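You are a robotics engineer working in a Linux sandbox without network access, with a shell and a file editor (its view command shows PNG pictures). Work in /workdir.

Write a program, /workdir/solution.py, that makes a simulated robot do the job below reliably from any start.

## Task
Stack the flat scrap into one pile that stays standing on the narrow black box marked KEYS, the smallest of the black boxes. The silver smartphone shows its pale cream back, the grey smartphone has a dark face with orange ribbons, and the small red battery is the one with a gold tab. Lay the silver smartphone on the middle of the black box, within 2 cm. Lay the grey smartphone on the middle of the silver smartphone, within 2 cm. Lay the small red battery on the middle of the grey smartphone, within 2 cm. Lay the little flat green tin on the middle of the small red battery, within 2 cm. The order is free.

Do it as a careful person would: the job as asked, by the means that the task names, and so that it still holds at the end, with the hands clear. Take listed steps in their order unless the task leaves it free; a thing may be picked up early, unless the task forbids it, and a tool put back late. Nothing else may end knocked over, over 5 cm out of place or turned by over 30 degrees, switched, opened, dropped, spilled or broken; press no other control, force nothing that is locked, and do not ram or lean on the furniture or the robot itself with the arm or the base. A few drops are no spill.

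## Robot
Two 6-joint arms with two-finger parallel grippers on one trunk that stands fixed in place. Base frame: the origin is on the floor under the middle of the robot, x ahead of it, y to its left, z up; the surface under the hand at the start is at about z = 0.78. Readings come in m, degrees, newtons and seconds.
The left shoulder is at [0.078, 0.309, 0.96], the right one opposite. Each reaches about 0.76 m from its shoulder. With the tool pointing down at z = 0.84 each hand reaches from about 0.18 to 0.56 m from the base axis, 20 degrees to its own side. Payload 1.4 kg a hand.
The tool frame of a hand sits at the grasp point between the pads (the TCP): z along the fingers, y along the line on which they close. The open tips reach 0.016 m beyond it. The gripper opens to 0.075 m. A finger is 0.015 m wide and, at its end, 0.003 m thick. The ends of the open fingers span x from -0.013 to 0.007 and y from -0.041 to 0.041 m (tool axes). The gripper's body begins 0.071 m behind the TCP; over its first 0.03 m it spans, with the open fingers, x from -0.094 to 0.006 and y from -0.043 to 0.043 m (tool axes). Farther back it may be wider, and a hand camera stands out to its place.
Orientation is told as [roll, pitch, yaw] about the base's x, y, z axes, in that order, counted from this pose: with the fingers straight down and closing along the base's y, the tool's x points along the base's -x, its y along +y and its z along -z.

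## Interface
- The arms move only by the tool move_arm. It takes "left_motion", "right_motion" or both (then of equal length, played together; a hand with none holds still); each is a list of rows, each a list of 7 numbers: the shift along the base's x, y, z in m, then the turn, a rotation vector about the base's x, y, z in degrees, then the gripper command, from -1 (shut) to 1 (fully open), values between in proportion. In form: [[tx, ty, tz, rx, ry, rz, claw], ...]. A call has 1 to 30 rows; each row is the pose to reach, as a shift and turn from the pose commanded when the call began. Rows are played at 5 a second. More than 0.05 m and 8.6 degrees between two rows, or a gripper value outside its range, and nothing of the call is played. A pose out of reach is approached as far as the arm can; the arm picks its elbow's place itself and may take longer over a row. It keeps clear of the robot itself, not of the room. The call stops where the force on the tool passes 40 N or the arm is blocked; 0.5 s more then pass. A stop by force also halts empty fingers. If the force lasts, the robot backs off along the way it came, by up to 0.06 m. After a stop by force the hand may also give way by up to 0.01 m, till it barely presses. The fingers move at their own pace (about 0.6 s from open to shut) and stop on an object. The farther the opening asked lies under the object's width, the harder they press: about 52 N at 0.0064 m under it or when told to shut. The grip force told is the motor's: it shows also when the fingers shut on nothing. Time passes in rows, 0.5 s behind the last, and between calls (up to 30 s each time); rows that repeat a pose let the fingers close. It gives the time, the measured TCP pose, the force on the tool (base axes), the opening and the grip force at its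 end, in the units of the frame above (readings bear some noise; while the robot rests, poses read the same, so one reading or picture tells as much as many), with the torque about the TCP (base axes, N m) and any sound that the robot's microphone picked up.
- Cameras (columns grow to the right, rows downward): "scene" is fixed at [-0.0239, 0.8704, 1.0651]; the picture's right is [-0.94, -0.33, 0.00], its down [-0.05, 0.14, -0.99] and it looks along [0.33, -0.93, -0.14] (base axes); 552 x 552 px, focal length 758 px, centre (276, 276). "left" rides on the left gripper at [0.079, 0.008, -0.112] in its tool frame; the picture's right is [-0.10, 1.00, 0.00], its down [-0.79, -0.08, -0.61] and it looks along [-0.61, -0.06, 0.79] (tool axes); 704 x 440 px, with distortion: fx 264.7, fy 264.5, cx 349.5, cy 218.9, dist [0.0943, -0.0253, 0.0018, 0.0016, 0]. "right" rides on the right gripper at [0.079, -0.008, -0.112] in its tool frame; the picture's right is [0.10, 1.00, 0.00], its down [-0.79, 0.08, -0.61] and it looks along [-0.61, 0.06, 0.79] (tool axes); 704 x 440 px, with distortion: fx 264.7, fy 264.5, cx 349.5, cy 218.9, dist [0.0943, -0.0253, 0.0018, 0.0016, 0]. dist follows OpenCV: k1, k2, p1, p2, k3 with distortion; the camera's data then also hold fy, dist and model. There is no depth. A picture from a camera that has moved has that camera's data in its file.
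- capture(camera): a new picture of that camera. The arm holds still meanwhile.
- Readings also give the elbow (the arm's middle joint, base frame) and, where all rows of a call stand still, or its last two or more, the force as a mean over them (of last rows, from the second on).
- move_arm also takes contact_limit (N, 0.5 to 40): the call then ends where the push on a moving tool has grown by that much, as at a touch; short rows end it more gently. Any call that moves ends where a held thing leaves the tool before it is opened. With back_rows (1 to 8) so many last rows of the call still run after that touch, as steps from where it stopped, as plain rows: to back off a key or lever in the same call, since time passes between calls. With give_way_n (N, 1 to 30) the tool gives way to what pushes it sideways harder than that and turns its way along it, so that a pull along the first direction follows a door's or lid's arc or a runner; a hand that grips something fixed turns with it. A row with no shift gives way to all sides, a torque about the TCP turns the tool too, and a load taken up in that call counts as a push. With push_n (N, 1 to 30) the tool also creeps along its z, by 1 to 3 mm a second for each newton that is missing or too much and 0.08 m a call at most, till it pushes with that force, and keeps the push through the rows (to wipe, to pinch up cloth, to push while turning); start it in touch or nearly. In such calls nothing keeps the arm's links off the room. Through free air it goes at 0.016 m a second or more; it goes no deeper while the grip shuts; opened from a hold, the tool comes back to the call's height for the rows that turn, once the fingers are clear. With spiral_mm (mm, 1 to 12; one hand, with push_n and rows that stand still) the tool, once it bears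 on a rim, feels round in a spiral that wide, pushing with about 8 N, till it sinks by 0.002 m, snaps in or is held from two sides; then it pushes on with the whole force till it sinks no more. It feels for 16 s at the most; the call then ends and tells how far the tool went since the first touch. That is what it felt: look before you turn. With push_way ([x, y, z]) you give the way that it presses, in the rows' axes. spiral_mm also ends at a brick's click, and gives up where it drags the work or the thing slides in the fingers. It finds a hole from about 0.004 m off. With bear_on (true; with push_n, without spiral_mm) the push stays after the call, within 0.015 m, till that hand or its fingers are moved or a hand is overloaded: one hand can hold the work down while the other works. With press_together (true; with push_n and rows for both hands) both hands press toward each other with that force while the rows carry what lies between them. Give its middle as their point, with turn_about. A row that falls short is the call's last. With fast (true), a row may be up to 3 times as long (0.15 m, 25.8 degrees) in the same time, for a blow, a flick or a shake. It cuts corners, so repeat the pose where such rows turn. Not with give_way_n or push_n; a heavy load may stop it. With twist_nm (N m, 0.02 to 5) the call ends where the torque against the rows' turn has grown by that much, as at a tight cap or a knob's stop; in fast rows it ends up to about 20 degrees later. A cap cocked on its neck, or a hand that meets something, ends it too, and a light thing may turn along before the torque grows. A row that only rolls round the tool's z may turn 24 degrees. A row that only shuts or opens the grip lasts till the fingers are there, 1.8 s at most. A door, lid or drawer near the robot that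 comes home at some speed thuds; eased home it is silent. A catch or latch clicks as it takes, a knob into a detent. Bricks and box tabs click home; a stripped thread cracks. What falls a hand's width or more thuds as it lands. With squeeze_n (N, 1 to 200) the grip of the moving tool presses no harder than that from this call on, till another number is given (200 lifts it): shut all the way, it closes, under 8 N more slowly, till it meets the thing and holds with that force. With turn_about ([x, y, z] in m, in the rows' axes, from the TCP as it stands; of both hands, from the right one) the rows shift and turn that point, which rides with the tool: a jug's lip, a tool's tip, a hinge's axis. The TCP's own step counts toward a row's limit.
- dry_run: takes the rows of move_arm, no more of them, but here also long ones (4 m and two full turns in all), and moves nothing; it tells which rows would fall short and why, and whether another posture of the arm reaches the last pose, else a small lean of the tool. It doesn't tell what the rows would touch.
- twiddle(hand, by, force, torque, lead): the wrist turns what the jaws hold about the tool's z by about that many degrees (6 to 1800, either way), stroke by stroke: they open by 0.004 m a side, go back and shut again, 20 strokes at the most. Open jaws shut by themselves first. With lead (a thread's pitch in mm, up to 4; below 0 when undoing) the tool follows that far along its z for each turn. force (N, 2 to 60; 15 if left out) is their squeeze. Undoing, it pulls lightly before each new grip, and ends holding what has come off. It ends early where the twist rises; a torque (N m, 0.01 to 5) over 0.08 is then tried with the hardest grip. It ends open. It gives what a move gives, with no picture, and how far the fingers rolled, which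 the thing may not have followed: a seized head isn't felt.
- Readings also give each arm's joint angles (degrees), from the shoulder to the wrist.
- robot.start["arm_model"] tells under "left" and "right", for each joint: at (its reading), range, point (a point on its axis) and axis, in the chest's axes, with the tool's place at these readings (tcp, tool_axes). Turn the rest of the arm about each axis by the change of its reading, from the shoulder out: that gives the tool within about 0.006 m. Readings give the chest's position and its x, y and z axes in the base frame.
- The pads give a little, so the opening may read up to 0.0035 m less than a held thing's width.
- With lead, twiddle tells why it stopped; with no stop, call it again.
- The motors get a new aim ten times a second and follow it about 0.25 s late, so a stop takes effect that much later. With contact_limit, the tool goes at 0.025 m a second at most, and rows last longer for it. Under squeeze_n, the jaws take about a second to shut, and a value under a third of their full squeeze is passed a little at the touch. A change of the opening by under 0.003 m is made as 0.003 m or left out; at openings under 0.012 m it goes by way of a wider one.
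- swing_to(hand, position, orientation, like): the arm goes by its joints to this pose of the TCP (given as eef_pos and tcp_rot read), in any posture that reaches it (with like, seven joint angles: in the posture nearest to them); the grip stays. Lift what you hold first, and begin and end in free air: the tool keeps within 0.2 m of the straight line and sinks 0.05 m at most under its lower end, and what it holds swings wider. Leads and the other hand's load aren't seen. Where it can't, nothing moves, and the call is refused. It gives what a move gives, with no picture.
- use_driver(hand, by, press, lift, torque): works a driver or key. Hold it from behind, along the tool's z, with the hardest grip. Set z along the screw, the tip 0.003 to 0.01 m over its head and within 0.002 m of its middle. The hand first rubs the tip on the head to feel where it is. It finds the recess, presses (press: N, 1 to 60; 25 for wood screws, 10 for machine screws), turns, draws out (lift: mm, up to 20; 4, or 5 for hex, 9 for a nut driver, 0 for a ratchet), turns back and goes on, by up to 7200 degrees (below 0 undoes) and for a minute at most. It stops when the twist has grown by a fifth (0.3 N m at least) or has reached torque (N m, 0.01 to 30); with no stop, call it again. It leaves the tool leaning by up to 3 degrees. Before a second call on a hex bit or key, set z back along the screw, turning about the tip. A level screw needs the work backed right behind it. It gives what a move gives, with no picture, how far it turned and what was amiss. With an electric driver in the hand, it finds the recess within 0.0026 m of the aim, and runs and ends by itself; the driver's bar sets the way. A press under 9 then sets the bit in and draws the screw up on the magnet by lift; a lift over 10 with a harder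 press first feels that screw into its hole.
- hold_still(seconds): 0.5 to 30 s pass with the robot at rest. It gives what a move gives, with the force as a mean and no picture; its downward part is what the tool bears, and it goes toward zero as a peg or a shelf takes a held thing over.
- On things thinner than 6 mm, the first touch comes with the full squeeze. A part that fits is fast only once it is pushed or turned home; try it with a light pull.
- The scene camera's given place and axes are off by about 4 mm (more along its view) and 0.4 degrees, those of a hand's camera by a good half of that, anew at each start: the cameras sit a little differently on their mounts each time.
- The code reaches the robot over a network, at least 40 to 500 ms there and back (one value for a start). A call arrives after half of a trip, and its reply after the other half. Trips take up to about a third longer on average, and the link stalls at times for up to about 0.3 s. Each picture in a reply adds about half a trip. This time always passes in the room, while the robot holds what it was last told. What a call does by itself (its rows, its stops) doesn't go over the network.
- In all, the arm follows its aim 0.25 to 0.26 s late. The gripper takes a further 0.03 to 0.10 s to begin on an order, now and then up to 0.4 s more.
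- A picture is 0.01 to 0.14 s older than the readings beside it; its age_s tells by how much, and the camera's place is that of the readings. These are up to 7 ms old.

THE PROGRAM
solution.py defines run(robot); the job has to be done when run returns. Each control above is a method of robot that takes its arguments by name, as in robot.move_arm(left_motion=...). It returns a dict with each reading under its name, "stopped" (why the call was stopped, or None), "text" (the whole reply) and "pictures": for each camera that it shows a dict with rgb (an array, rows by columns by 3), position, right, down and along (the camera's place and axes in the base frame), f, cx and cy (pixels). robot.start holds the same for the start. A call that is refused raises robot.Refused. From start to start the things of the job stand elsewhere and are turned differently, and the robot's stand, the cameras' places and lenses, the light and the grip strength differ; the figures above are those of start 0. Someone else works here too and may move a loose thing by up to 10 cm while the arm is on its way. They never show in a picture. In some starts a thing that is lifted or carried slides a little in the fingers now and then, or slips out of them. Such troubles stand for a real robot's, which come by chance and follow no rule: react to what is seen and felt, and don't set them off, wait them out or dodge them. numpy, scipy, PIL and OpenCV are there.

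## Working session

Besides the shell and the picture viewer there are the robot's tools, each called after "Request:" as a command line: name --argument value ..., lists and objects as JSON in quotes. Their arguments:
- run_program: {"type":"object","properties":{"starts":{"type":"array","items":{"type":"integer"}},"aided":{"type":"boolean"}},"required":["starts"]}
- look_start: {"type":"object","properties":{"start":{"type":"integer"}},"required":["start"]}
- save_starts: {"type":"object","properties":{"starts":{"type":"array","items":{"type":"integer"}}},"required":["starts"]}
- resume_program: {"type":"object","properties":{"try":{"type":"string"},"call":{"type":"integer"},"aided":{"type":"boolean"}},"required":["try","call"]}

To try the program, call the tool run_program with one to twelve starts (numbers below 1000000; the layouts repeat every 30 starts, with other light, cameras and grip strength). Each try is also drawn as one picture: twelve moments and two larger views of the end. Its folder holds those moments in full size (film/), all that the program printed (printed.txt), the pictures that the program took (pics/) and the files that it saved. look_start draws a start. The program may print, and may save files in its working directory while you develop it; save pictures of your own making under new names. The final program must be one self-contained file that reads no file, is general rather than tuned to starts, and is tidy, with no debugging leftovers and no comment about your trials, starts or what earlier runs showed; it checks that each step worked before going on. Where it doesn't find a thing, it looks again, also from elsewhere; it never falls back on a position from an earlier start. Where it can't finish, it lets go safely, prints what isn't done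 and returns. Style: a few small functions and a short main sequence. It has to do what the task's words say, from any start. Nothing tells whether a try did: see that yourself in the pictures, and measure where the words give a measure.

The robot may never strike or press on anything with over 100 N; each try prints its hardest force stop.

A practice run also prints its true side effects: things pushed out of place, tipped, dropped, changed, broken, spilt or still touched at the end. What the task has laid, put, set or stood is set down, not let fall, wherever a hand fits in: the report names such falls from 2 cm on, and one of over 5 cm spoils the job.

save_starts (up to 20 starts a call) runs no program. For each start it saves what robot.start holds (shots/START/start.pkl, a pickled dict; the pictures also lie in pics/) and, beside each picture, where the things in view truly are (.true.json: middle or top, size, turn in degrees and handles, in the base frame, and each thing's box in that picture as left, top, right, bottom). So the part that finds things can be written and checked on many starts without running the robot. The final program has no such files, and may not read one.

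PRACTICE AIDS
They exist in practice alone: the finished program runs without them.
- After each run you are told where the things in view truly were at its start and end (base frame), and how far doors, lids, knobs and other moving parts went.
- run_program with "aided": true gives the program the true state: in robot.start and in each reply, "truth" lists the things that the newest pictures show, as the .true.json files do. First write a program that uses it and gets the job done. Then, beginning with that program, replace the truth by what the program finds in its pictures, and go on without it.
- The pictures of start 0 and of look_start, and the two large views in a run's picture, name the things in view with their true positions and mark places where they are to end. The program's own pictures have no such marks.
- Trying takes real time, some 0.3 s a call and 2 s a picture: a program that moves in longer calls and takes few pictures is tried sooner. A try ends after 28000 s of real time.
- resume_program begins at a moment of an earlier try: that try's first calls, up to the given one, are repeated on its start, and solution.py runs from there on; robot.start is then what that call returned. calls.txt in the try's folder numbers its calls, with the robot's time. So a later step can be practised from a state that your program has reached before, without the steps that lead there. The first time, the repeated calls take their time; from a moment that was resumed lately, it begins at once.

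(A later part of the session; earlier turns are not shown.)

View /workdir/runs/016_start10/film.png

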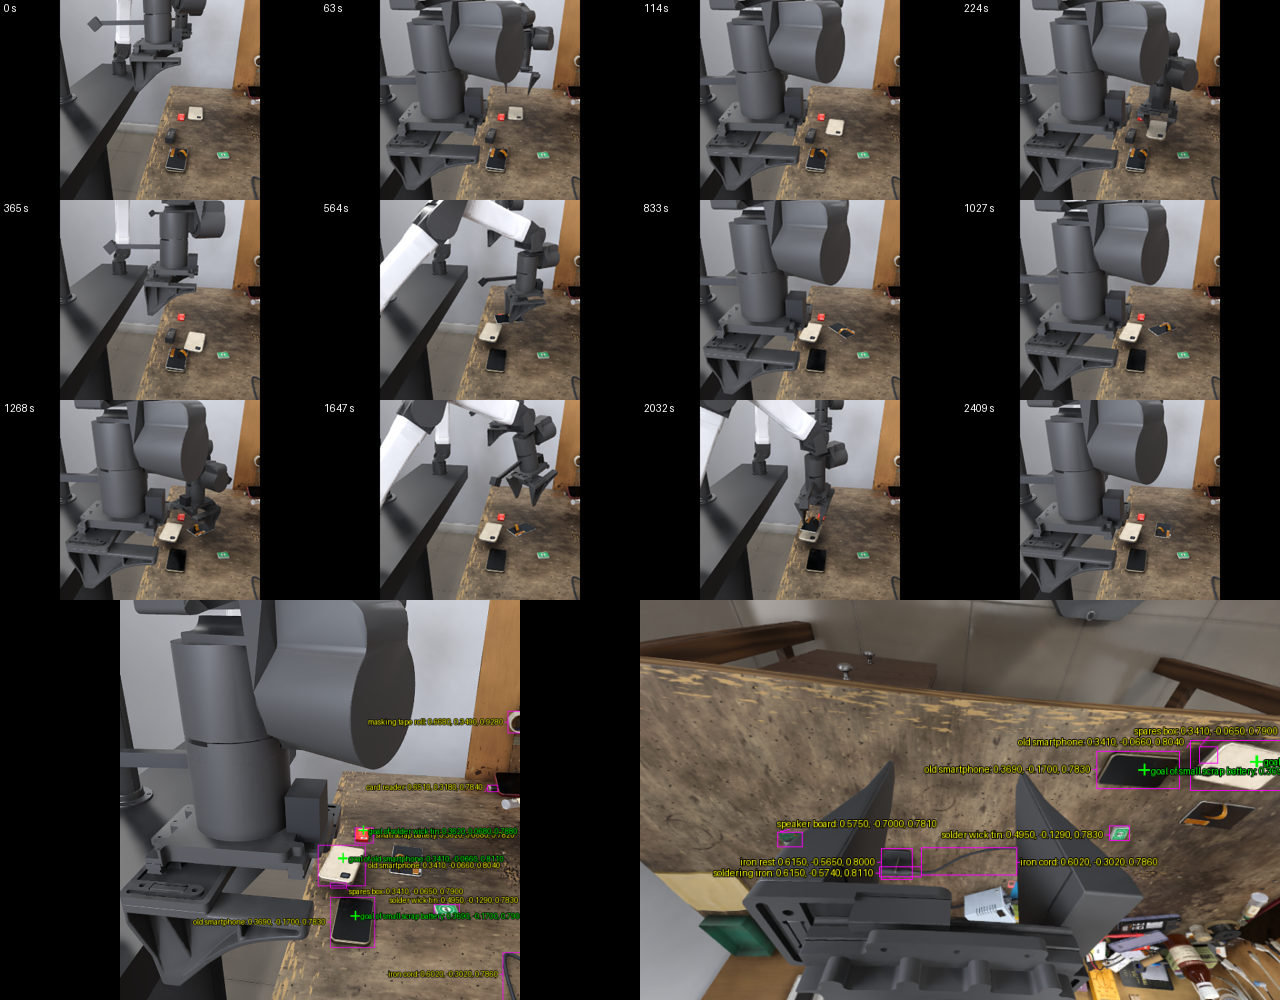

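```bash
cd /workdir && wc main.py && sed -n 1,420p main.py
```

```text
  877  5021 40176 main.py
"""Stacks two phones, a battery and a tin on the narrow black box.

The arms' readings are off by degrees, so every hand picture is located against the wood grain of
the bench, and the things are found in it by fitting small painted models of them.
Poses are 4 x 4 matrices in the base frame; a thing's pose is that of the middle of its top face.
"""
import contextlib
import functools
import itertools
from dataclasses import dataclass, replace
from operator import itemgetter

import cv2
import numpy as np
from scipy.interpolate import interp1d
from scipy.optimize import least_squares
from scipy.spatial.transform import Rotation

BENCH = 0.78
PILE = ["box", "silver phone", "grey phone", "battery", "tin"]
SIZE = {"box": (0.056, 0.024, 0.020), "silver phone": (0.094, 0.052, 0.008),
        "grey phone": (0.090, 0.050, 0.0095), "battery": (0.044, 0.024, 0.005), "tin": (0.029, 0.021, 0.006)}
BELOW = dict(zip(PILE[1:], PILE))
SHIFT = {"battery": (0.011, -0.002)}  # off the middle, clear of the grey phone's arched ribbon
LEEWAY = {"silver phone": 0.007, "grey phone": 0.008, "battery": 0.017, "tin": 0.008}  # from the middle
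FAINT, SEEN, PLAIN = 0.25, 0.5, 0.68  # likeness that will do for a thing felt in the hand, for any, and beyond doubt


class Setback(Exception):
    """A step did not go as planned."""


# ---------------------------------------------------------------- geometry

def frame(position, turn=np.eye(3)):
    pose = np.eye(4)
    pose[:3, :3], pose[:3, 3] = turn, position
    return pose


def level(x, y, z, yaw=0):
    return frame([x, y, z], Rotation.from_euler("z", yaw, degrees=True).as_matrix())


def apply(pose, points):
    return points @ pose[:3, :3].T + pose[:3, 3]


def nudge(pose, step):
    """The pose shifted by step[:3] and turned by the rotation vector step[3:]."""
    return frame(pose[:3, 3] + step[:3], Rotation.from_rotvec(step[3:]).as_matrix() @ pose[:3, :3])


def offset(pose, origin):
    """The step that nudges origin to pose."""
    turn = Rotation.from_matrix(pose[:3, :3] @ origin[:3, :3].T)
    return np.r_[pose[:3, 3] - origin[:3, 3], turn.as_rotvec()]


def raised(pose, height):
    return level(0, 0, height) @ pose


def apart(a, b):
    return np.linalg.norm(a[:2, 3] - b[:2, 3])


def differ(a, b):
    step = offset(a, b)
    return np.linalg.norm(step[:3]) > 0.008 or np.linalg.norm(step[3:]) > 0.15


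def mesh(xs, ys, z):
    return np.dstack(np.meshgrid(xs, ys, [z], indexing="ij")).astype(np.float32)


inv, first_item = np.linalg.inv, itemgetter(0)


# ---------------------------------------------------------------- the hand's shape

DOWN = np.diag([-1.0, 1.0, -1.0])
WIDE = 0.075
TIP = np.array([0.007, 0, 0.016])
FINGER = [(0.016, -0.004, 0.003), (-0.004, -0.024, 0.005), (-0.022, -0.044, 0.009),
          (-0.042, -0.094, 0.022), (-0.071, -0.094, 0.024)]  # z, x of the back edge, thickness


def hand_pose(position, yaw=0, lean=0, roll=0):
    return frame(position, Rotation.from_euler("ZYX", [yaw, -lean, roll], degrees=True).as_matrix() @ DOWN)


def finger_points(opening, side):
    zs = np.linspace(FINGER[-1][0], FINGER[0][0], 23)
    z, back, thick = np.array(FINGER[::-1]).T
    return np.array([(x, side * (opening / 2 + y), h)
                     for h in zs for x in np.linspace(TIP[0], np.interp(h, z, back), 7)
                     for y in (0, np.interp(h, z, thick))])


@functools.cache
def hand_points(opening):
    camera = np.array(list(itertools.product((0.065, 0.093), (-0.022, 0.022), (-0.126, -0.098))))
    return np.vstack([finger_points(opening, -1), finger_points(opening, 1), camera])


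def tip_height(hand):
    return apply(hand, TIP)[2] - BENCH


# ---------------------------------------------------------------- locating the pictures

SIFT = cv2.SIFT_create(2500, contrastThreshold=0.02, enable_precise_upscale=True)
MAP = mesh(np.arange(0.15, 0.75, 0.001), np.arange(-0.55, 0.5, 0.001), BENCH)


def masked_blur(image, mask, sigma):
    return cv2.GaussianBlur(image * mask, None, sigma) / np.maximum(cv2.GaussianBlur(mask, None, sigma), 1e-3)


class View:
    """A hand picture, the pose it was taken from, and the part of it that the hand leaves free."""

    def __init__(self, picture, arm):
        self.picture, self.mount = picture, arm.mount
        self.read, self.pose = arm.read_pose() @ inv(arm.mount), arm.pose() @ inv(arm.mount)
        self.free = np.zeros(picture["rgb"].shape[:2], np.uint8)
        self.free[:int(picture["cy"] + 0.25 * picture["fy"])] = 1
        for side in (-1, 1):
            finger = finger_points(arm.gap(), side)
            for part in (finger[finger[:, 2] > -0.025], finger[finger[:, 2] < -0.02]):
                self.hide(apply(self.hand(), part))
        self.find_grain()

    def hand(self):
        return self.pose @ self.mount

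    def project(self, points):
        p = self.picture
        x, y, z = np.moveaxis(apply(inv(self.pose).astype(np.float32), points.astype(np.float32)), -1, 0)
        x, y = x / np.maximum(z, 1e-3), y / np.maximum(z, 1e-3)
        k1, k2, p1, p2 = map(float, p["dist"][:4])
        r2 = np.minimum(x * x + y * y, 2.6)
        bend = 1 + r2 * (k1 + k2 * r2) + 2 * p1 * y + 2 * p2 * x
        return np.stack([(x * bend + p2 * r2) * p["f"] + p["cx"], (y * bend + p1 * r2) * p["fy"] + p["cy"]], -1)

    def hide(self, points):
        hull = cv2.convexHull(self.project(points).round().astype(np.int32))
        cv2.fillConvexPoly(self.free, hull, 0)
        cv2.polylines(self.free, [hull], True, 0, 9)

    def sample(self, points):
        """The colours seen at a grid of points, and which of the points are in free view."""
        pixels = self.project(points).astype(np.float32)
        return (cv2.remap(self.picture["rgb"], pixels, None, cv2.INTER_LINEAR),
                cv2.remap(self.free, pixels, None, cv2.INTER_NEAREST) > 0)

    def find_grain(self):
        rgb, seen = self.sample(MAP)
        grey = np.log(cv2.cvtColor(rgb, cv2.COLOR_RGB2GRAY).astype(np.float32) + 8)
        grain = (grey - masked_blur(grey, seen.astype(np.float32), 8)) * seen
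        grain = np.clip(128 + 400 * grain, 0, 255).astype(np.uint8)
        spots = SIFT.detect(grain, cv2.erode(seen.astype(np.uint8), np.ones((7, 7), np.uint8)))
        spots = list({spot.pt: spot for spot in spots}.values())
        for spot in spots:
            spot.angle = 0
        spots, self.marks = SIFT.compute(grain, spots)
        places = np.array([(spot.pt[1], spot.pt[0], 0) for spot in spots]).reshape(-1, 3) * 0.001 + MAP[0, 0]
        self.rays = apply(inv(self.pose), places)


def on_bench(camera, rays):
    ways = rays @ camera[:3, :3].T
    return camera[:2, 3] + ways[:, :2] * (BENCH - camera[2, 3]) / ways[:, 2:]


def shared_rays(a, b):
    """The rays of two views that meet the same specks of the bench, or None."""
    if min(len(a.rays), len(b.rays)) < 12:
        return None
    pairs = [p for p, q in cv2.BFMatcher().knnMatch(a.marks, b.marks, 2) if p.distance < 0.8 * q.distance]
    rays_a, rays_b = a.rays[[p.queryIdx for p in pairs]], b.rays[[p.trainIdx for p in pairs]]
    at_a, at_b = on_bench(a.pose, rays_a), on_bench(b.pose, rays_b)
    near = np.flatnonzero(np.linalg.norm(at_a - at_b, axis=1) < 0.09)
    if len(near) < 12:
        return None
    good = near[cv2.findHomography(at_a[near], at_b[near], cv2.RANSAC, 0.0015)[1].ravel() > 0]
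    return (rays_a[good], rays_b[good]) if len(good) >= 12 else None


def align(views, fixed=()):
    """Corrects the views' poses till all agree on the bench. Returns the specks that they share."""
    every = [*views, *fixed]
    links = [(i, j, rays) for i in range(len(views)) for j in range(i + 1, len(every))
             if (rays := shared_rays(every[i], every[j]))]
    if not links:
        return np.zeros((0, 2))
    doubt = np.tile([0.004] * 3 + [0.07] * 3, len(views))

    def misfit(steps):
        poses = [nudge(v.read, s) for v, s in zip(views, steps.reshape(-1, 6))] + [v.pose for v in fixed]
        gaps = [(on_bench(poses[i], a) - on_bench(poses[j], b)) / (poses[i][2, 3] + poses[j][2, 3] - 2 * BENCH)
                for i, j, (a, b) in links]
        return np.r_[steps / doubt, np.vstack(gaps).ravel() / 0.0015]

    first = np.concatenate([offset(v.pose, v.read) for v in views])
    steps = first + least_squares(lambda more: misfit(first + more), 0 * first, loss="soft_l1", x_scale=doubt,
                                  max_nfev=30).x
    for view, step in zip(views, steps.reshape(-1, 6)):
        view.pose = nudge(view.read, step)
    return np.vstack([on_bench(every[i].pose, a) for i, _, (a, _) in links])


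# ---------------------------------------------------------------- the things' looks (millimetres)

def outline(length, width, radius, at=(0, 0, 0)):
    angles = np.radians([quarter * 90 + a for quarter in range(4) for a in (0, 30, 60, 90)])
    corners = np.repeat([(1, 1), (-1, 1), (-1, -1), (1, -1)], 4, axis=0) * [length / 2 - radius, width / 2 - radius]
    return np.c_[corners + radius * np.c_[np.cos(angles), np.sin(angles)], np.zeros(16)] + at


def slab(top, depth, colour, side_colour):
    foot = top - [0, 0, depth]
    return [(side_colour, np.array([foot[i - 1], foot[i], top[i], top[i - 1]])) for i in range(16)] + [(colour, top)]


def side_labels(colour, x0, x1, y, z0, z1):
    label = np.array([[x0, -y, z0], [x1, -y, z0], [x1, -y, z1], [x0, -y, z1]], float)
    return [(colour, label), (colour, label * [-1, -1, 1])]


def ribbon(colour, line, width):
    half = np.array([width / 2, 0, 0])
    strips = [np.array([a - half, a + half, b + half, b - half]) for a, b in zip(line, line[1:])]
    return [(colour, face) for strip in strips for face in (strip, strip[::-1])]


def moved(pose, faces):
    return [(colour, apply(pose, face)) for colour, face in faces]


WOOD, ORANGE = (95, 80, 65), (190, 115, 30)
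ARCH = np.linspace([-19, -2.5, 0], [-11, 24.5, 0], 9) + np.outer(np.sin(np.linspace(0, np.pi, 9)), [0, 0, 14.5])
DISPLAY = (slab(outline(85, 49, 3), 2, (165, 165, 165), (200, 200, 200)) + [((35, 39, 46), outline(82.5, 46.5, 2))]
           + [(ORANGE, outline(39, 9.6, 0, (-20.5, -16, 0)))] + ribbon(ORANGE, ARCH, 10))
FACES = {
    "box": slab(outline(56, 24, 0), 20, (62, 64, 70), (26, 27, 30))
    + [((140, 140, 140), outline(18, 5, 0, (-5, 6.5, 0))), ((90, 91, 95), outline(36, 9, 0, (-3, -2.5, 0)))]
    + side_labels((65, 65, 65), -22, 6, 12, -14, -6) + side_labels((110, 110, 115), 12, 24, 12, -16, -4),
    "silver phone": slab(outline(94, 52, 7), 8, (215, 200, 178), (130, 115, 95))
    + [((45, 45, 48), outline(14, 14, 3, (35, 13.5, 0)))],
    "grey phone": slab(outline(90, 50, 6, (0, 0, -2.5)), 7, (150, 141, 123), (65, 58, 49))
    + [((35, 35, 35), outline(87, 47, 5, (0, 0, -2.5)))] + moved(level(-2.5, 0, 0, -3), DISPLAY),
    "battery": slab(outline(44, 24, 0.5), 5, (230, 60, 52), (185, 35, 30))
    + [((215, 190, 190), outline(5.6, 11.5, 0, (16, 4.3, 0))), ((240, 190, 185), outline(4, 16, 0, (-15.7, 0, 0)))],
    "tin": slab(outline(29.5, 21.5, 2.5), 6, (190, 200, 195), (160, 160, 155))
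    + [((50, 155, 95), outline(27.5, 19.5, 1.5)), ((190, 205, 200), outline(10, 10, 5))],
}


def paint(faces, eye, half):
    """A model as it shows from the eye on the plane of its top, and the area that it covers there."""
    rgb = np.full((6 * half[0] + 3, 6 * half[1] + 3, 3), WOOD, np.uint8)
    area = np.zeros(rgb.shape[:2], np.uint8)
    for colour, face in faces:
        flat = eye[:2] + (face[:, :2] - eye[:2]) * eye[2] / (eye[2] - face[:, 2:])
        if cv2.contourArea(flat.astype(np.float32), True) > 0:
            corners = [((flat + half)[:, ::-1] * 3 + 1).round().astype(np.int32)]
            cv2.fillPoly(rgb, corners, colour)
            cv2.fillPoly(area, corners, 1)
    area = cv2.dilate(area[1::3, 1::3], cv2.getStructuringElement(cv2.MORPH_ELLIPSE, (11, 11)))
    return cv2.resize(rgb, area.shape[::-1], interpolation=cv2.INTER_AREA), area > 0


def contrast(rgb, seen, fine, coarse):
    """Local differences of brightness and hue, which outlast a change of light."""
    mix = np.float32([[1 / 3, 1 / 3, 1 / 3], [1.5, -1.5, 0], [1, 1, -2]])
    tones = cv2.transform(cv2.log(rgb.astype(np.float32) + 20), mix)
    mask = np.dstack([seen] * 3).astype(np.float32)
    return np.tanh((masked_blur(tones, mask, fine) - masked_blur(tones, mask, coarse)) / 0.25) * mask


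def unit(values):
    return values.ravel() / (np.linalg.norm(values) + 1e-6)


# ---------------------------------------------------------------- finding the things

LYING, LOOSE = (0, 1, 5), range(6)  # the ways in which a fit may move a model


def fit_once(views, name, pose, ways, blur):
    half = (np.array(SIZE[name][:2]) * 500 + SIZE[name][2] * 1000 + 10).astype(int)
    grid = mesh(np.arange(-half[0], half[0] + 1), np.arange(-half[1], half[1] + 1), 0) / 1000
    steps = np.diag([0.0004] * 3 + [0.015] * 3)[list(ways)]
    parts, wanted = [], []
    for view in views:
        rgb, area = paint(FACES[name], apply(inv(pose), view.pose[:3, 3]) * 1000, half)
        seen = view.sample(apply(pose, grid))[1]
        if (seen & area).sum() > 0.5 * area.sum():
            parts.append((view, seen, seen & area))
            wanted.append(unit(contrast(rgb, seen, *blur)[seen & area]))
    if not parts:
        return 0, pose
    wanted = np.concatenate(wanted)

    def shown(step):
        points = apply(pose @ nudge(np.eye(4), step), grid)
        return np.concatenate([unit(contrast(v.sample(points)[0], seen, *blur)[used]) for v, seen, used in parts])

    for _ in range(5):
        now = shown(np.zeros(6))
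        likeness = now @ wanted / len(parts)
        slopes = np.array([shown(step) - shown(-step) for step in steps]).T / 2
        change = np.clip(np.linalg.lstsq(slopes, wanted / max(likeness, 0.5) - now, rcond=None)[0], -5, 5)
        pose = pose @ nudge(np.eye(4), change @ steps)
        if abs(change).max() < 0.2:
            break
    return likeness, pose


def fit(views, name, pose, ways=LYING):
    """How well a thing's model matches near this pose at best, and where."""
    for blur in (2, 7), (1, 4), (1, 4):
        likeness, pose = fit_once(views, name, pose, ways, blur)
    return likeness, pose


def guesses(views, name, front, near, reach=1):
    """The likeliest few poses of a thing behind the bench's front edge, level with a pose and within reach of it."""
    def summed(image, kernel):
        return cv2.filter2D(image, -1, kernel, borderType=cv2.BORDER_CONSTANT)

    grid = mesh(front + np.arange(0, 0.42, 0.002), np.arange(-0.42, 0.42, 0.002), near[2, 3])
    total, weights = np.zeros(grid.shape, np.float32), np.full(grid.shape[:2], 1e-6, np.float32)
    for view in views:
        rgb, seen = view.sample(grid)
        weight = seen / np.linalg.norm(grid - view.pose[:3, 3], axis=2) ** 3
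        total += contrast(rgb, seen, 0.8, 4) * weight[..., None]
        weights += weight
    top = total / weights[..., None]
    half = np.full(2, 2 * int(np.hypot(*SIZE[name][:2]) * 250 + 4))
    scores = []
    for yaw in range(0, 360, 10):
        rgb, area = paint(moved(level(0, 0, 0, yaw), FACES[name]), np.array([0, 0, 1e4]), half)
        model, area = (contrast(rgb, np.ones_like(area), 1.6, 8) * area[..., None])[::2, ::2], area[::2, ::2]
        match = sum(summed(top[..., c], model[..., c]) for c in range(3))
        energy = summed((top ** 2).sum(2), area.astype(np.float32)) + 0.015 * area.sum()
        scores.append(match / np.linalg.norm(model) / np.sqrt(energy))
    scores = np.array(scores) * (np.linalg.norm(grid - near[:3, 3], axis=2) < reach)
    for _ in range(8):
        k, i, j = np.unravel_index(scores.argmax(), scores.shape)
        scores[np.arange(k - 3, k + 4) % 36, max(i - 5, 0):i + 6, max(j - 5, 0):j + 6] = 0
        yield level(*grid[i, j], 10 * k)


def better(old, new, margin):
    return new if new[0] > old[0] + margin else old


def locate(views, name, last, others=(), least=SEEN):
    """A thing's pose, near its last one or else near one of the others; None if it isn't seen."""
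    best = (0, None) if last is None else fit(views, name, last)
    if best[0] < PLAIN:
        best = better(best, max((fit(views, name, pose) for pose in others), key=first_item, default=best), 0.03)
    if 0.2 < best[0] < PLAIN:
        best = better(best, fit(views, name, best[1], LOOSE), 0.15)
    return best[1] if best[0] > least else None


# ---------------------------------------------------------------- the arms

class Arm:
    """One arm, commanded in true poses: it keeps the error of its readings as last seen."""

    def __init__(self, robot, name, side):
        self.robot, self.name, self.side = robot, name, side
        self.base = np.array([0.06, 0.3 * side, 0.96])
        self.reply = robot.start
        self.error, self.opening = np.zeros(6), WIDE
        camera = robot.start["pictures"][name]
        axes = Rotation.from_matrix(np.array([camera[k] for k in ("right", "down", "along")]).T).as_matrix()
        self.mount = inv(frame(camera["position"], axes)) @ self.read_pose()  # the hand in its camera's frame

    def read_pose(self):
        roll, pitch, yaw = self.reply[self.name + "_tcp_rot"]
        return hand_pose(self.reply[self.name + "_eef_pos"], yaw, -pitch, roll)

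    def pose(self):
        return nudge(self.read_pose(), self.error)

    def gap(self):
        return self.reply[self.name + "_opening"]

    def view(self):
        return View(self.robot.capture(camera=self.name)["pictures"][self.name], self)

    def correct(self, shift):
        """Takes note that the fingers lie this far from where the hand's camera puts them."""
        self.mount = self.mount @ frame(shift @ self.pose()[:3, :3])
        self.error[:3] += shift

    def strains(self, pose):
        """How near the arm is to full stretch, the wrist's bend, full fold and the wrist's twist; 1 is the limit."""
        pose = nudge(pose, -self.error)
        wrist = apply(pose, np.array([-0.044, 0, -0.166])) - self.base
        radius = np.linalg.norm(wrist[:2])
        out = wrist[:2] / radius
        pitch = np.arctan2(pose[2, 2], pose[:2, 2] @ out)
        r, z = radius - 0.02 - 0.074 * np.cos(pitch), wrist[2] - 0.074 * np.sin(pitch)
        stretch = np.hypot(r, z) / 0.516
        bend = np.degrees(np.arctan2(z, r) - np.arccos(min(stretch, 1)) - pitch)
        twist = np.degrees(np.arccos(np.clip(pose[:3, 0] @ np.r_[out * np.sin(pitch), -np.cos(pitch)], -1, 1)))
        return (stretch - 0.88) / 0.105, (bend - 80) / 19, (0.3 - stretch) / 0.1, (twist - 94) / 15

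    def within_reach(self, pose):
        """The pose, drawn in toward the arm's base as far as the reach needs."""
        inward = unit(self.base[:2] - pose[:2, 3])
        nearer = (level(*(inward * d), 0) @ pose for d in np.arange(0, 0.2, 0.002))
        return next((p for p in nearer if max(self.strains(p)[:2]) <= 1), pose)
```

```bash
cd /workdir && sed -n 420,1100p main.py
```

```text
        return next((p for p in nearer if max(self.strains(p)[:2]) <= 1), pose)

    def coordinates(self, pose):
        """Position, yaw, lean and roll, with the yaw counted the way round that the wrist can go."""
        yaw, pitch, roll = Rotation.from_matrix(pose[:3, :3] @ DOWN).as_euler("ZYX", degrees=True)
        x, y, _ = pose[:3, 3] - self.base
        back = np.degrees(np.arctan2(y, x)) - 180
        return np.r_[pose[:3, 3], back + (yaw - back) % 360, -pitch, roll]

    def play(self, poses):
        """Plays poses as steps from where the hand is now."""
        steps = [offset(pose, self.pose()) for pose in poses]
        rows = [[*s[:3], *np.degrees(s[3:]), 2 * self.opening / WIDE - 1] for s in steps]
        try:
            self.reply = self.robot.move_arm(**{self.name + "_motion": rows})
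        except self.robot.Refused as refusal:
            raise Setback(f"a move was refused: {refusal}")
        if self.reply["stopped"]:
            raise Setback(f"the {self.name} arm stopped: {self.reply['stopped']}")
        if self.opening == 0 and self.gap() < 0.01:
            raise Setback(f"the {self.name} hand is empty")

    def rest(self):
        """Waits till the arm has stopped swaying."""
        for _ in range(8):
            before = self.pose()
            self.reply = self.robot.hold_still(seconds=0.5)
            if np.linalg.norm(offset(self.pose(), before)[:3]) < 0.0005:
                break

    def move(self, goal, pace):
        """Eases along a straight line, which is bent inward where it leaves the reach."""
        line = np.linspace(self.coordinates(self.pose()), self.coordinates(goal), 20)
        line[1:, :3] = [self.within_reach(hand_pose(p[:3], *p[3:]))[:3, 3] for p in line[1:]]
        steps = np.diff(line, axis=0)
        along = np.cumsum(np.maximum(np.linalg.norm(steps[:, :3], axis=1) / pace, abs(steps[:, 3:]).sum(1) / 7) + 1e-6)
        path, rows = interp1d(np.r_[0, along / along[-1]], line, axis=0), np.pi / 2 * along[-1]
        legs = int(rows / 28) + 1
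        shares = np.sin(np.linspace(0, np.pi / 2, int(rows / legs) + 2)[1:]) ** 2
        for leg in range(legs):
            self.play([hand_pose(p[:3], *p[3:]) for p in path((leg + np.r_[shares, 1]) / legs)])

    def settle(self, goal):
        """Moves to a pose and takes up what the soft joints leave over."""
        goal = self.within_reach(goal)
        for _ in range(4):
            self.move(goal, 0.012)
            rest = offset(goal, self.pose())
            if np.linalg.norm(rest[:3]) < 0.0015 and np.linalg.norm(rest[3:]) < 0.012:
                break

    def travel(self, goal, height, opening=None):
        """Goes up and over the goal, with the finger tips at least this high above the bench."""
        def aloft(pose):
            return raised(pose, max(0, height - tip_height(pose)))

        start = aloft(self.pose())
        for _ in range(3):
            if start[2, 3] - self.pose()[2, 3] > 0.005:
                self.move(start, 0.015)
        self.opening = opening or self.opening
        if goal is not None:
            self.move(aloft(goal), 0.03)
        self.rest()

    def lower(self, goal, depth):
        """Sinks to this pose and up to depth beyond. If it comes to bear on something, it eases off and says so."""
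        push = 0
        while (height := self.pose()[2, 3] - goal[2, 3]) > -depth:
            if push >= np.clip(0.004 + 2 * height, 0.004, 0.02) or push and self.reply[self.name + "_wrist_force"][2] > 7:
                self.play([raised(self.pose(), push)] * 2)
                return True
            step = np.clip(height / 2.5, 0.002, 0.006)
            free = height > 0.004 and not push
            self.play([raised(goal, height - step) if free else raised(self.pose(), -step)] * 2)
            push = push + step if self.pose()[2, 3] - goal[2, 3] > height - 0.3 * step else 0
        return False

    def lift(self, height):
        """Rises in steps so short that the joints' friction can't draw the hand sideways."""
        start = self.pose()
        for _ in range(20):
            risen = self.pose()[2, 3] - start[2, 3]
            if risen >= height:
                break
            self.play([raised(start, risen + np.clip(height, 0.0012, 0.004))] * 2)

    def set_opening(self, opening):
        self.opening = opening
        self.play([self.pose()] * 6)

    def park(self):
        rest = hand_pose([0.28, 0.42 * self.side, 0.98])
        if apart(self.pose(), rest) > 0.05:
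            self.travel(rest, 0.1)


# ---------------------------------------------------------------- planning

LEANS = {0: 0, 10: 0.5, 20: 1, 30: 1.5, 38: 3.2, 45: 5}  # degrees, and what each costs


@dataclass
class Grip:
    name: str
    arm: Arm
    pose: np.ndarray  # of the hand, in the thing's frame
    width: float
    opening: float
    cost: float


def grips(name, arms):
    """The ways to pinch a thing at its middle, with the finger tips level with its underside."""
    length, width, depth = SIZE[name]
    turns = range(0, 360, 90 if length < 0.06 else 180)
    for arm, turn, lean, play in itertools.product(arms, turns, LEANS, (0.022, 0.012)):
        hand = hand_pose([0, 0, 0], 0, lean)
        pose = level(0, 0, -depth, turn) @ frame([-0.005, 0, 0] - apply(hand, TIP)) @ hand
        across = length if turn % 180 else width
        yield Grip(name, arm, pose, across, across + play, LEANS[lean] + turn % 180 / 180 + 1.5 * (play < 0.02))


def blocks(things, but):
    """The other things as upright blocks: pose of the top, and half length and width."""
    for name, pose in things.items():
        if name != but:
            yield pose, np.array(SIZE[name][:2]) / 2
            if name == "grey phone":
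                yield pose @ level(-0.017, 0.012, 0.0145, -20), np.array([0.0045, 0.015])


def clearance(things, name, points):
    """How far points in a thing's frame keep from whatever stands higher than its underside."""
    pose = things[name]
    gaps = [np.linalg.norm(np.maximum(np.c_[abs(p[:, :2]) - half, p[:, 2]], 0), axis=1).min()
            for top, half in blocks(things, name) if top[2, 3] > pose[2, 3] - SIZE[name][2] + 0.003
            for p in [apply(inv(top) @ pose, points)]]
    return min(gaps, default=1)


def grip_cost(things, grip, least_room=0.002):
    """How awkward a grip is where its thing lies: infinite if the hand doesn't reach or fit."""
    strain = max(0, *grip.arm.strains(raised(things[grip.name] @ grip.pose, 0.015)))
    if strain > 1:
        return np.inf
    room = clearance(things, grip.name, apply(grip.pose, hand_points(grip.opening)))
    return np.inf if room < least_room else grip.cost + 4 * strain ** 2 + 500 * max(0.008 - room, 0)


def lies_on_pile(things, name, leeway):
    x, y, z = (inv(things[BELOW[name]]) @ things[name])[:3, 3]
    return np.hypot(x, y) < leeway and abs(z - SIZE[name][2]) < 0.004 and things[name][2, 2] > 0.99


def piled(things):
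    """The names of the things that lie on the pile, from the box up; the last one only if it is well centred."""
    names = list(itertools.takewhile(lambda n: n in things and (n == "box" or lies_on_pile(things, n, 0.019)), PILE))
    return names[:-1] if names[1:] and not lies_on_pile(things, names[-1], LEEWAY[names[-1]]) else names


def pile_goal(things, name, turn):
    return things[BELOW[name]] @ level(*SHIFT.get(name, (0, 0)), SIZE[name][2], turn)


def hems_in(things, name, ways):
    """Whether a pile that goes on from this thing would leave no room to take one of the later things."""
    for later in PILE[PILE.index(name) + 1:]:
        if later in things and apart(things[later], things[name]) < 0.13:
            if all(grip_cost(things, grip, 0.006) == np.inf for grip in ways[later]):
                return True
        things = things | {later: pile_goal(things, later, 0)}
    return False


def pile_goals(things, name, ways):
    """The poses that a thing can have on the pile, each with a cost that favours room and lying in line."""
    length, width, depth = SIZE[name]
    underside = mesh(np.linspace(-length, length, 13) / 2, np.linspace(-width, width, 9) / 2, -depth).reshape(-1, 3)
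    for turn in range(0, 360, 15):
        after = things | {name: pile_goal(things, name, turn)}
        room = clearance(after, name, underside)
        if room > 0.006 and not hems_in(after, name, ways):
            yield 2 * abs(np.sin(np.radians(turn))) + 300 * max(0.011 - room, 0), after[name]


def free_spots(things, name, front):
    """Poses on the open bench, clear of the other things and the pile, each with a cost that favours the middle."""
    def radius(n):
        return np.hypot(*SIZE["silver phone" if n == "box" else n][:2]) / 2

    spots = [level(front + x, y, BENCH + SIZE[name][2])
             for x in np.arange(0.015 + radius(name), 0.27 - radius(name), 0.02) for y in np.arange(-0.3, 0.25, 0.02)]
    spots = [spot for spot in spots
             if all(apart(spot, pose) > radius(name) + radius(n) + 0.01 for n, pose in things.items() if n != name)]
    spots = sorted(((10 * apart(spot, level(0.3, 0, 0)), spot) for spot in spots), key=first_item)
    return [(cost, spot @ level(0, 0, 0, turn)) for cost, spot in spots[:40:2] for turn in range(0, 360, 45)]


def cheapest(options):
    """The option of least finite cost, or None."""
    return min((option for option in options if option[0] < np.inf), key=first_item, default=None)


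def deliveries(things, ways, goals):
    """For each of the grips that can lay its thing at one of the goals: the cost, the grip and that goal."""
    goals = list(goals)
    best = (cheapest((cost + grip_cost(things | {grip.name: goal}, grip), grip, goal) for cost, goal in goals)
            for grip in ways)
    return [option for option in best if option]


def best_move(things, options):
    return cheapest((cost + grip_cost(things, grip), grip, goal) for cost, grip, goal in options)


def plan(things, name, ways, front):
    """The grip and goal of the next move: a thing to the pile, else to a spot on the way, else a neighbour aside."""
    def takeable(n):
        return [grip for grip in ways[n] if grip_cost(things, grip) < np.inf]

    def crowding(n):
        return min(apart(things[n], things[name]), apart(things[n], things["box"]))

    onward = deliveries(things, ways[name], pile_goals(things, name, ways))
    move = best_move(things, onward)
    if not move and onward:
        spots = [(cost + then[0], spot) for cost, spot in free_spots(things, name, front)
                 if (then := best_move(things | {name: spot}, onward))]
        move = best_move(things, deliveries(things, takeable(name), spots))
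    for other in sorted((n for n in PILE[PILE.index(name) + 1:] if n in things), key=crowding):
        if not move and crowding(other) < 0.13:
            move = best_move(things, deliveries(things, takeable(other), free_spots(things, other, front)))
    if not move:
        raise Setback(f"no way to move the {name}")
    return move[1:]


# ---------------------------------------------------------------- the job

class Job:
    def __init__(self, robot):
        self.arms = [Arm(robot, "right", -1), Arm(robot, "left", 1)]
        self.map, self.front = [], None
        self.ways = {name: list(grips(name, self.arms)) for name in PILE[1:]}
        self.things, self.last_seen, self.held = {}, {}, None

    def look(self, arm):
        view = arm.view()
        if len(align([view], self.map)):
            arm.error = offset(view.hand(), arm.read_pose())
        return view

    def survey(self, shift):
        """Looks over the bench with both hands' cameras, from places moved by shift, and finds the things."""
        views, readings = [], []
        self.arms[1].park()
        for arm in self.arms:
            for x, y, z, lean in (0.28, 0.05, 0.97, 0), (0.45, 0.13, 0.96, 10), (0.29, 0.24, 0.98, 0):
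                arm.travel(hand_pose([x + shift[0], (y + shift[1]) * arm.side, z], 0, lean), 0.1, WIDE)
                views.append(arm.view())
                readings.append(arm.read_pose())
            arm.park()
        specks = align(views, self.map)
        if len(specks) < 200:
            raise Setback("the bench isn't seen")
        if not self.map:
            self.map, self.front = views, np.percentile(specks[:, 0], 0.3)
        for arm, view, reading in zip(self.arms, views[::3], readings[::3]):
            arm.error = offset(view.hand(), reading)
        self.last_seen |= self.things
        self.things = self.find_all(views)

    def find_all(self, views):
        """Finds the things from the top of the pile down. What is hidden by others is taken to have stayed."""
        found = {}
        for name in reversed(PILE):
            last = self.last_seen.get(name)
            near = [] if last is None else [pose for pose in found.values() if apart(pose, last) < 0.05]
            if any(pose[2, 3] > last[2, 3] + 0.003 for pose in near):
                likeness, pose = fit(views, name, last)
                pose = pose if likeness > 0.6 else last
            else:
                pose = locate(views, name, last, self.search(views, name))
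            if pose is not None or near and name == "box":
                found[name] = last if pose is None else pose
        return found

    def search(self, views, name):
        """Guesses at a thing's pose: on the bench, or on the pile, which may have been moved with it."""
        yield from guesses(views, name, self.front, level(0, 0, BENCH + SIZE[name][2]))
        if name != "box" and "box" in self.last_seen:
            on_pile = raised(self.last_seen["box"], sum(SIZE[n][2] for n in PILE[1:PILE.index(name) + 1]))
            yield from guesses(views, name, self.front, on_pile, 0.13 if name in piled(self.last_seen) else 0.05)

    def confirm(self, view, name):
        """Sees whether a thing is still in its place, and notes where it is now."""
        last = self.things[name]
        pose = locate([view], name, last, guesses([view], name, self.front, last, 0.13))
        if pose is not None:
            self.things[name] = pose
        return pose is not None and not differ(pose, last)

    def pick(self, grip):
        name, arm = grip.name, grip.arm
        arm.travel(self.things[name] @ grip.pose, 0.075, grip.opening)
        for height in 0.035, 0.015, None:
            if not self.confirm(self.look(arm), name):
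                raise Setback(f"the {name} has moved")
            if height:
                arm.settle(raised(self.things[name] @ grip.pose, height))
        self.straddle(arm, self.things[name] @ grip.pose)
        self.held = grip
        arm.set_opening(0)
        shallow = apply(inv(self.things[name]) @ arm.pose(), TIP)[2] > -0.35 * SIZE[name][2]
        likeness, pose = fit([self.look(arm)], name, self.things[name])
        if likeness < FAINT or shallow or abs(arm.gap() - grip.width + 0.001) > 0.004:
            self.let_go()
            raise Setback(f"the fingers missed the {name}")
        across = arm.pose()[:3, 1]
        arm.correct(across * (across @ (pose - arm.pose())[:3, 3]))
        self.held = replace(grip, pose=inv(pose) @ arm.pose())
        arm.lift(0.008)

    def straddle(self, arm, goal):
        """Lowers the open fingers beside a thing, till their tips touch the bench or nearly what it lies on."""
        if tip_height(goal) > 0.003:
            arm.lower(raised(goal, 0.0025), 0)
        elif not arm.lower(goal, 0.01):
            raise Setback("the fingers don't feel the bench")
        elif tip_height(arm.pose()) < 0.008:
            arm.correct(np.array([0, 0, -tip_height(arm.pose())]))
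        if arm.pose()[2, 3] > goal[2, 3] + 0.006:
            raise Setback("something is in the fingers' way")

    def watch_hold(self):
        """Takes a picture, notes how the held thing has slid in the fingers, and masks it in that picture."""
        name, arm = self.held.name, self.held.arm
        view = self.look(arm)
        pose = locate([view], name, view.hand() @ inv(self.held.pose), least=FAINT)
        if pose is None:
            raise Setback(f"the {name} has slid in the fingers")
        self.held = replace(self.held, pose=inv(pose) @ view.hand())
        view.hide(apply(pose, np.vstack([face for _, face in FACES[name]]) / 1000))
        return view

    def carrying_height(self):
        return max((top[2, 3] for top, _ in blocks(self.things, self.held.name)), default=BENCH) - BENCH + 0.02

    def carry(self, hand):
        self.held.arm.travel(hand, self.carrying_height())

    def viewpoint(self, view, hand, name, tried):
        """An untried place over the bench, near a pose of the hand, from which a thing shows past the held one."""
        def cost(pose):
            hidden = 1 - view.sample(apply(view.hand() @ inv(pose), top))[1].mean()
            detour = 10 * apart(pose, hand) + abs(offset(pose, hand)[5])
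            distance = 10 * apart(pose @ inv(view.mount), self.things[name])
            strain = max(0, *self.held.arm.strains(pose))
            return 10 * hidden + detour + distance + strain ** 4 + 5 * any(apart(pose, old) < 0.05 for old in tried)

        top = apply(self.things[name], mesh(*(np.linspace(-1, 1, 15) * (s / 2 + 0.01) for s in SIZE[name][:2]), 0))
        shifts, rise = np.linspace(-0.105, 0.105, 15), self.carrying_height() - tip_height(hand)
        places = [nudge(hand, np.array(step)) for step in itertools.product(shifts, shifts, [rise], [0], [0], (-0.5, 0, 0.5))]
        return min((pose for pose in places if pose[0, 3] > self.front + 0.025), key=cost, default=hand)

    def aim(self):
        """The held thing's goal on the pile, after a fresh look at the pile from beside it."""
        name, support = self.held.name, BELOW[self.held.name]
        view, tried = self.watch_hold(), []
        for _ in range(4):
            options = deliveries(self.things, [self.held], pile_goals(self.things, name, self.ways))
            if not options:
                break
            goal, last = options[0][2], self.things[support]
            tried.append(self.viewpoint(view, goal @ self.held.pose, support, tried))
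            self.carry(tried[-1])
            view = self.watch_hold()
            if self.confirm(view, support):
                return self.things[support] @ inv(last) @ goal
        raise Setback(f"the {support} isn't where the {name} can be laid on it")

    def place(self, goal):
        name, arm = self.held.name, self.held.arm
        self.carry(goal @ self.held.pose)
        for height in 0.02, 0.013:
            arm.settle(raised(goal @ self.held.pose, height))
            self.watch_hold()
        hand = goal @ self.held.pose
        if not arm.lower(hand, 0.005) or arm.pose()[2, 3] > hand[2, 3] + 0.007:
            raise Setback(f"the {name} doesn't come to rest at the right height")
        self.things[name] = goal
        self.let_go()
        if not self.confirm(self.look(arm), name):
            raise Setback(f"the {name} has not stayed where it was laid")

    def let_go(self):
        """Opens the hand, with the finger tips raised just enough not to drag what is under them, and leaves."""
        arm = self.held.arm
        arm.lift(0.0008)
        arm.set_opening(min(arm.gap() + 0.014, WIDE))
        self.held = None
        arm.lift(0.008)
        arm.travel(None, tip_height(arm.pose()) + 0.03)

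    def put_down(self):
        """Lays whatever is still in a hand on a free spot of the bench, or else where it came from."""
        if not self.held:
            return
        name, arm = self.held.name, self.held.arm
        arm.rest()
        if arm.gap() < 0.01:
            self.held, arm.opening = None, 0.004
            return
        spots = deliveries(self.things, [self.held], free_spots(self.things, name, self.front))
        goal = spots[0][2] if spots else self.things[name]
        self.carry(goal @ self.held.pose)
        self.look(arm)
        arm.lower(goal @ self.held.pose, 0.03)
        self.things[name] = goal
        self.let_go()

    def missing(self):
        return PILE[len(piled(self.things)):]

    def build(self):
        """Moves things till the pile is whole."""
        for _ in range(10):
            if not self.missing():
                return
            name = self.missing()[0]
            if name not in self.things:
                raise Setback(f"the {name} isn't seen")
            grip, goal = plan(self.things, name, self.ways, self.front)
            grip.cost += 0.5  # so that a grip which keeps failing gives way to others
            for arm in self.arms:
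                if arm is not grip.arm:
                    arm.park()
            self.pick(grip)
            self.place(self.aim() if goal[2, 3] > BENCH + SIZE["box"][2] else goal)


def run(robot):
    job = Job(robot)
    for shift in [(0, 0), (0, 0), (-0.03, 0.04), (0.02, -0.04)] * 4:
        try:
            job.put_down()
            job.survey(shift)
            if not job.missing():
                print("The pile stands.")
                return
            job.build()
        except Setback as setback:
            print(f"Setback: {setback}.")
    for step in job.put_down, job.put_down, *(arm.park for arm in job.arms):
        with contextlib.suppress(Setback):
            step()
    print("Not done: the pile is unchecked or lacks these things:", *job.missing(), sep="\n  ")
```

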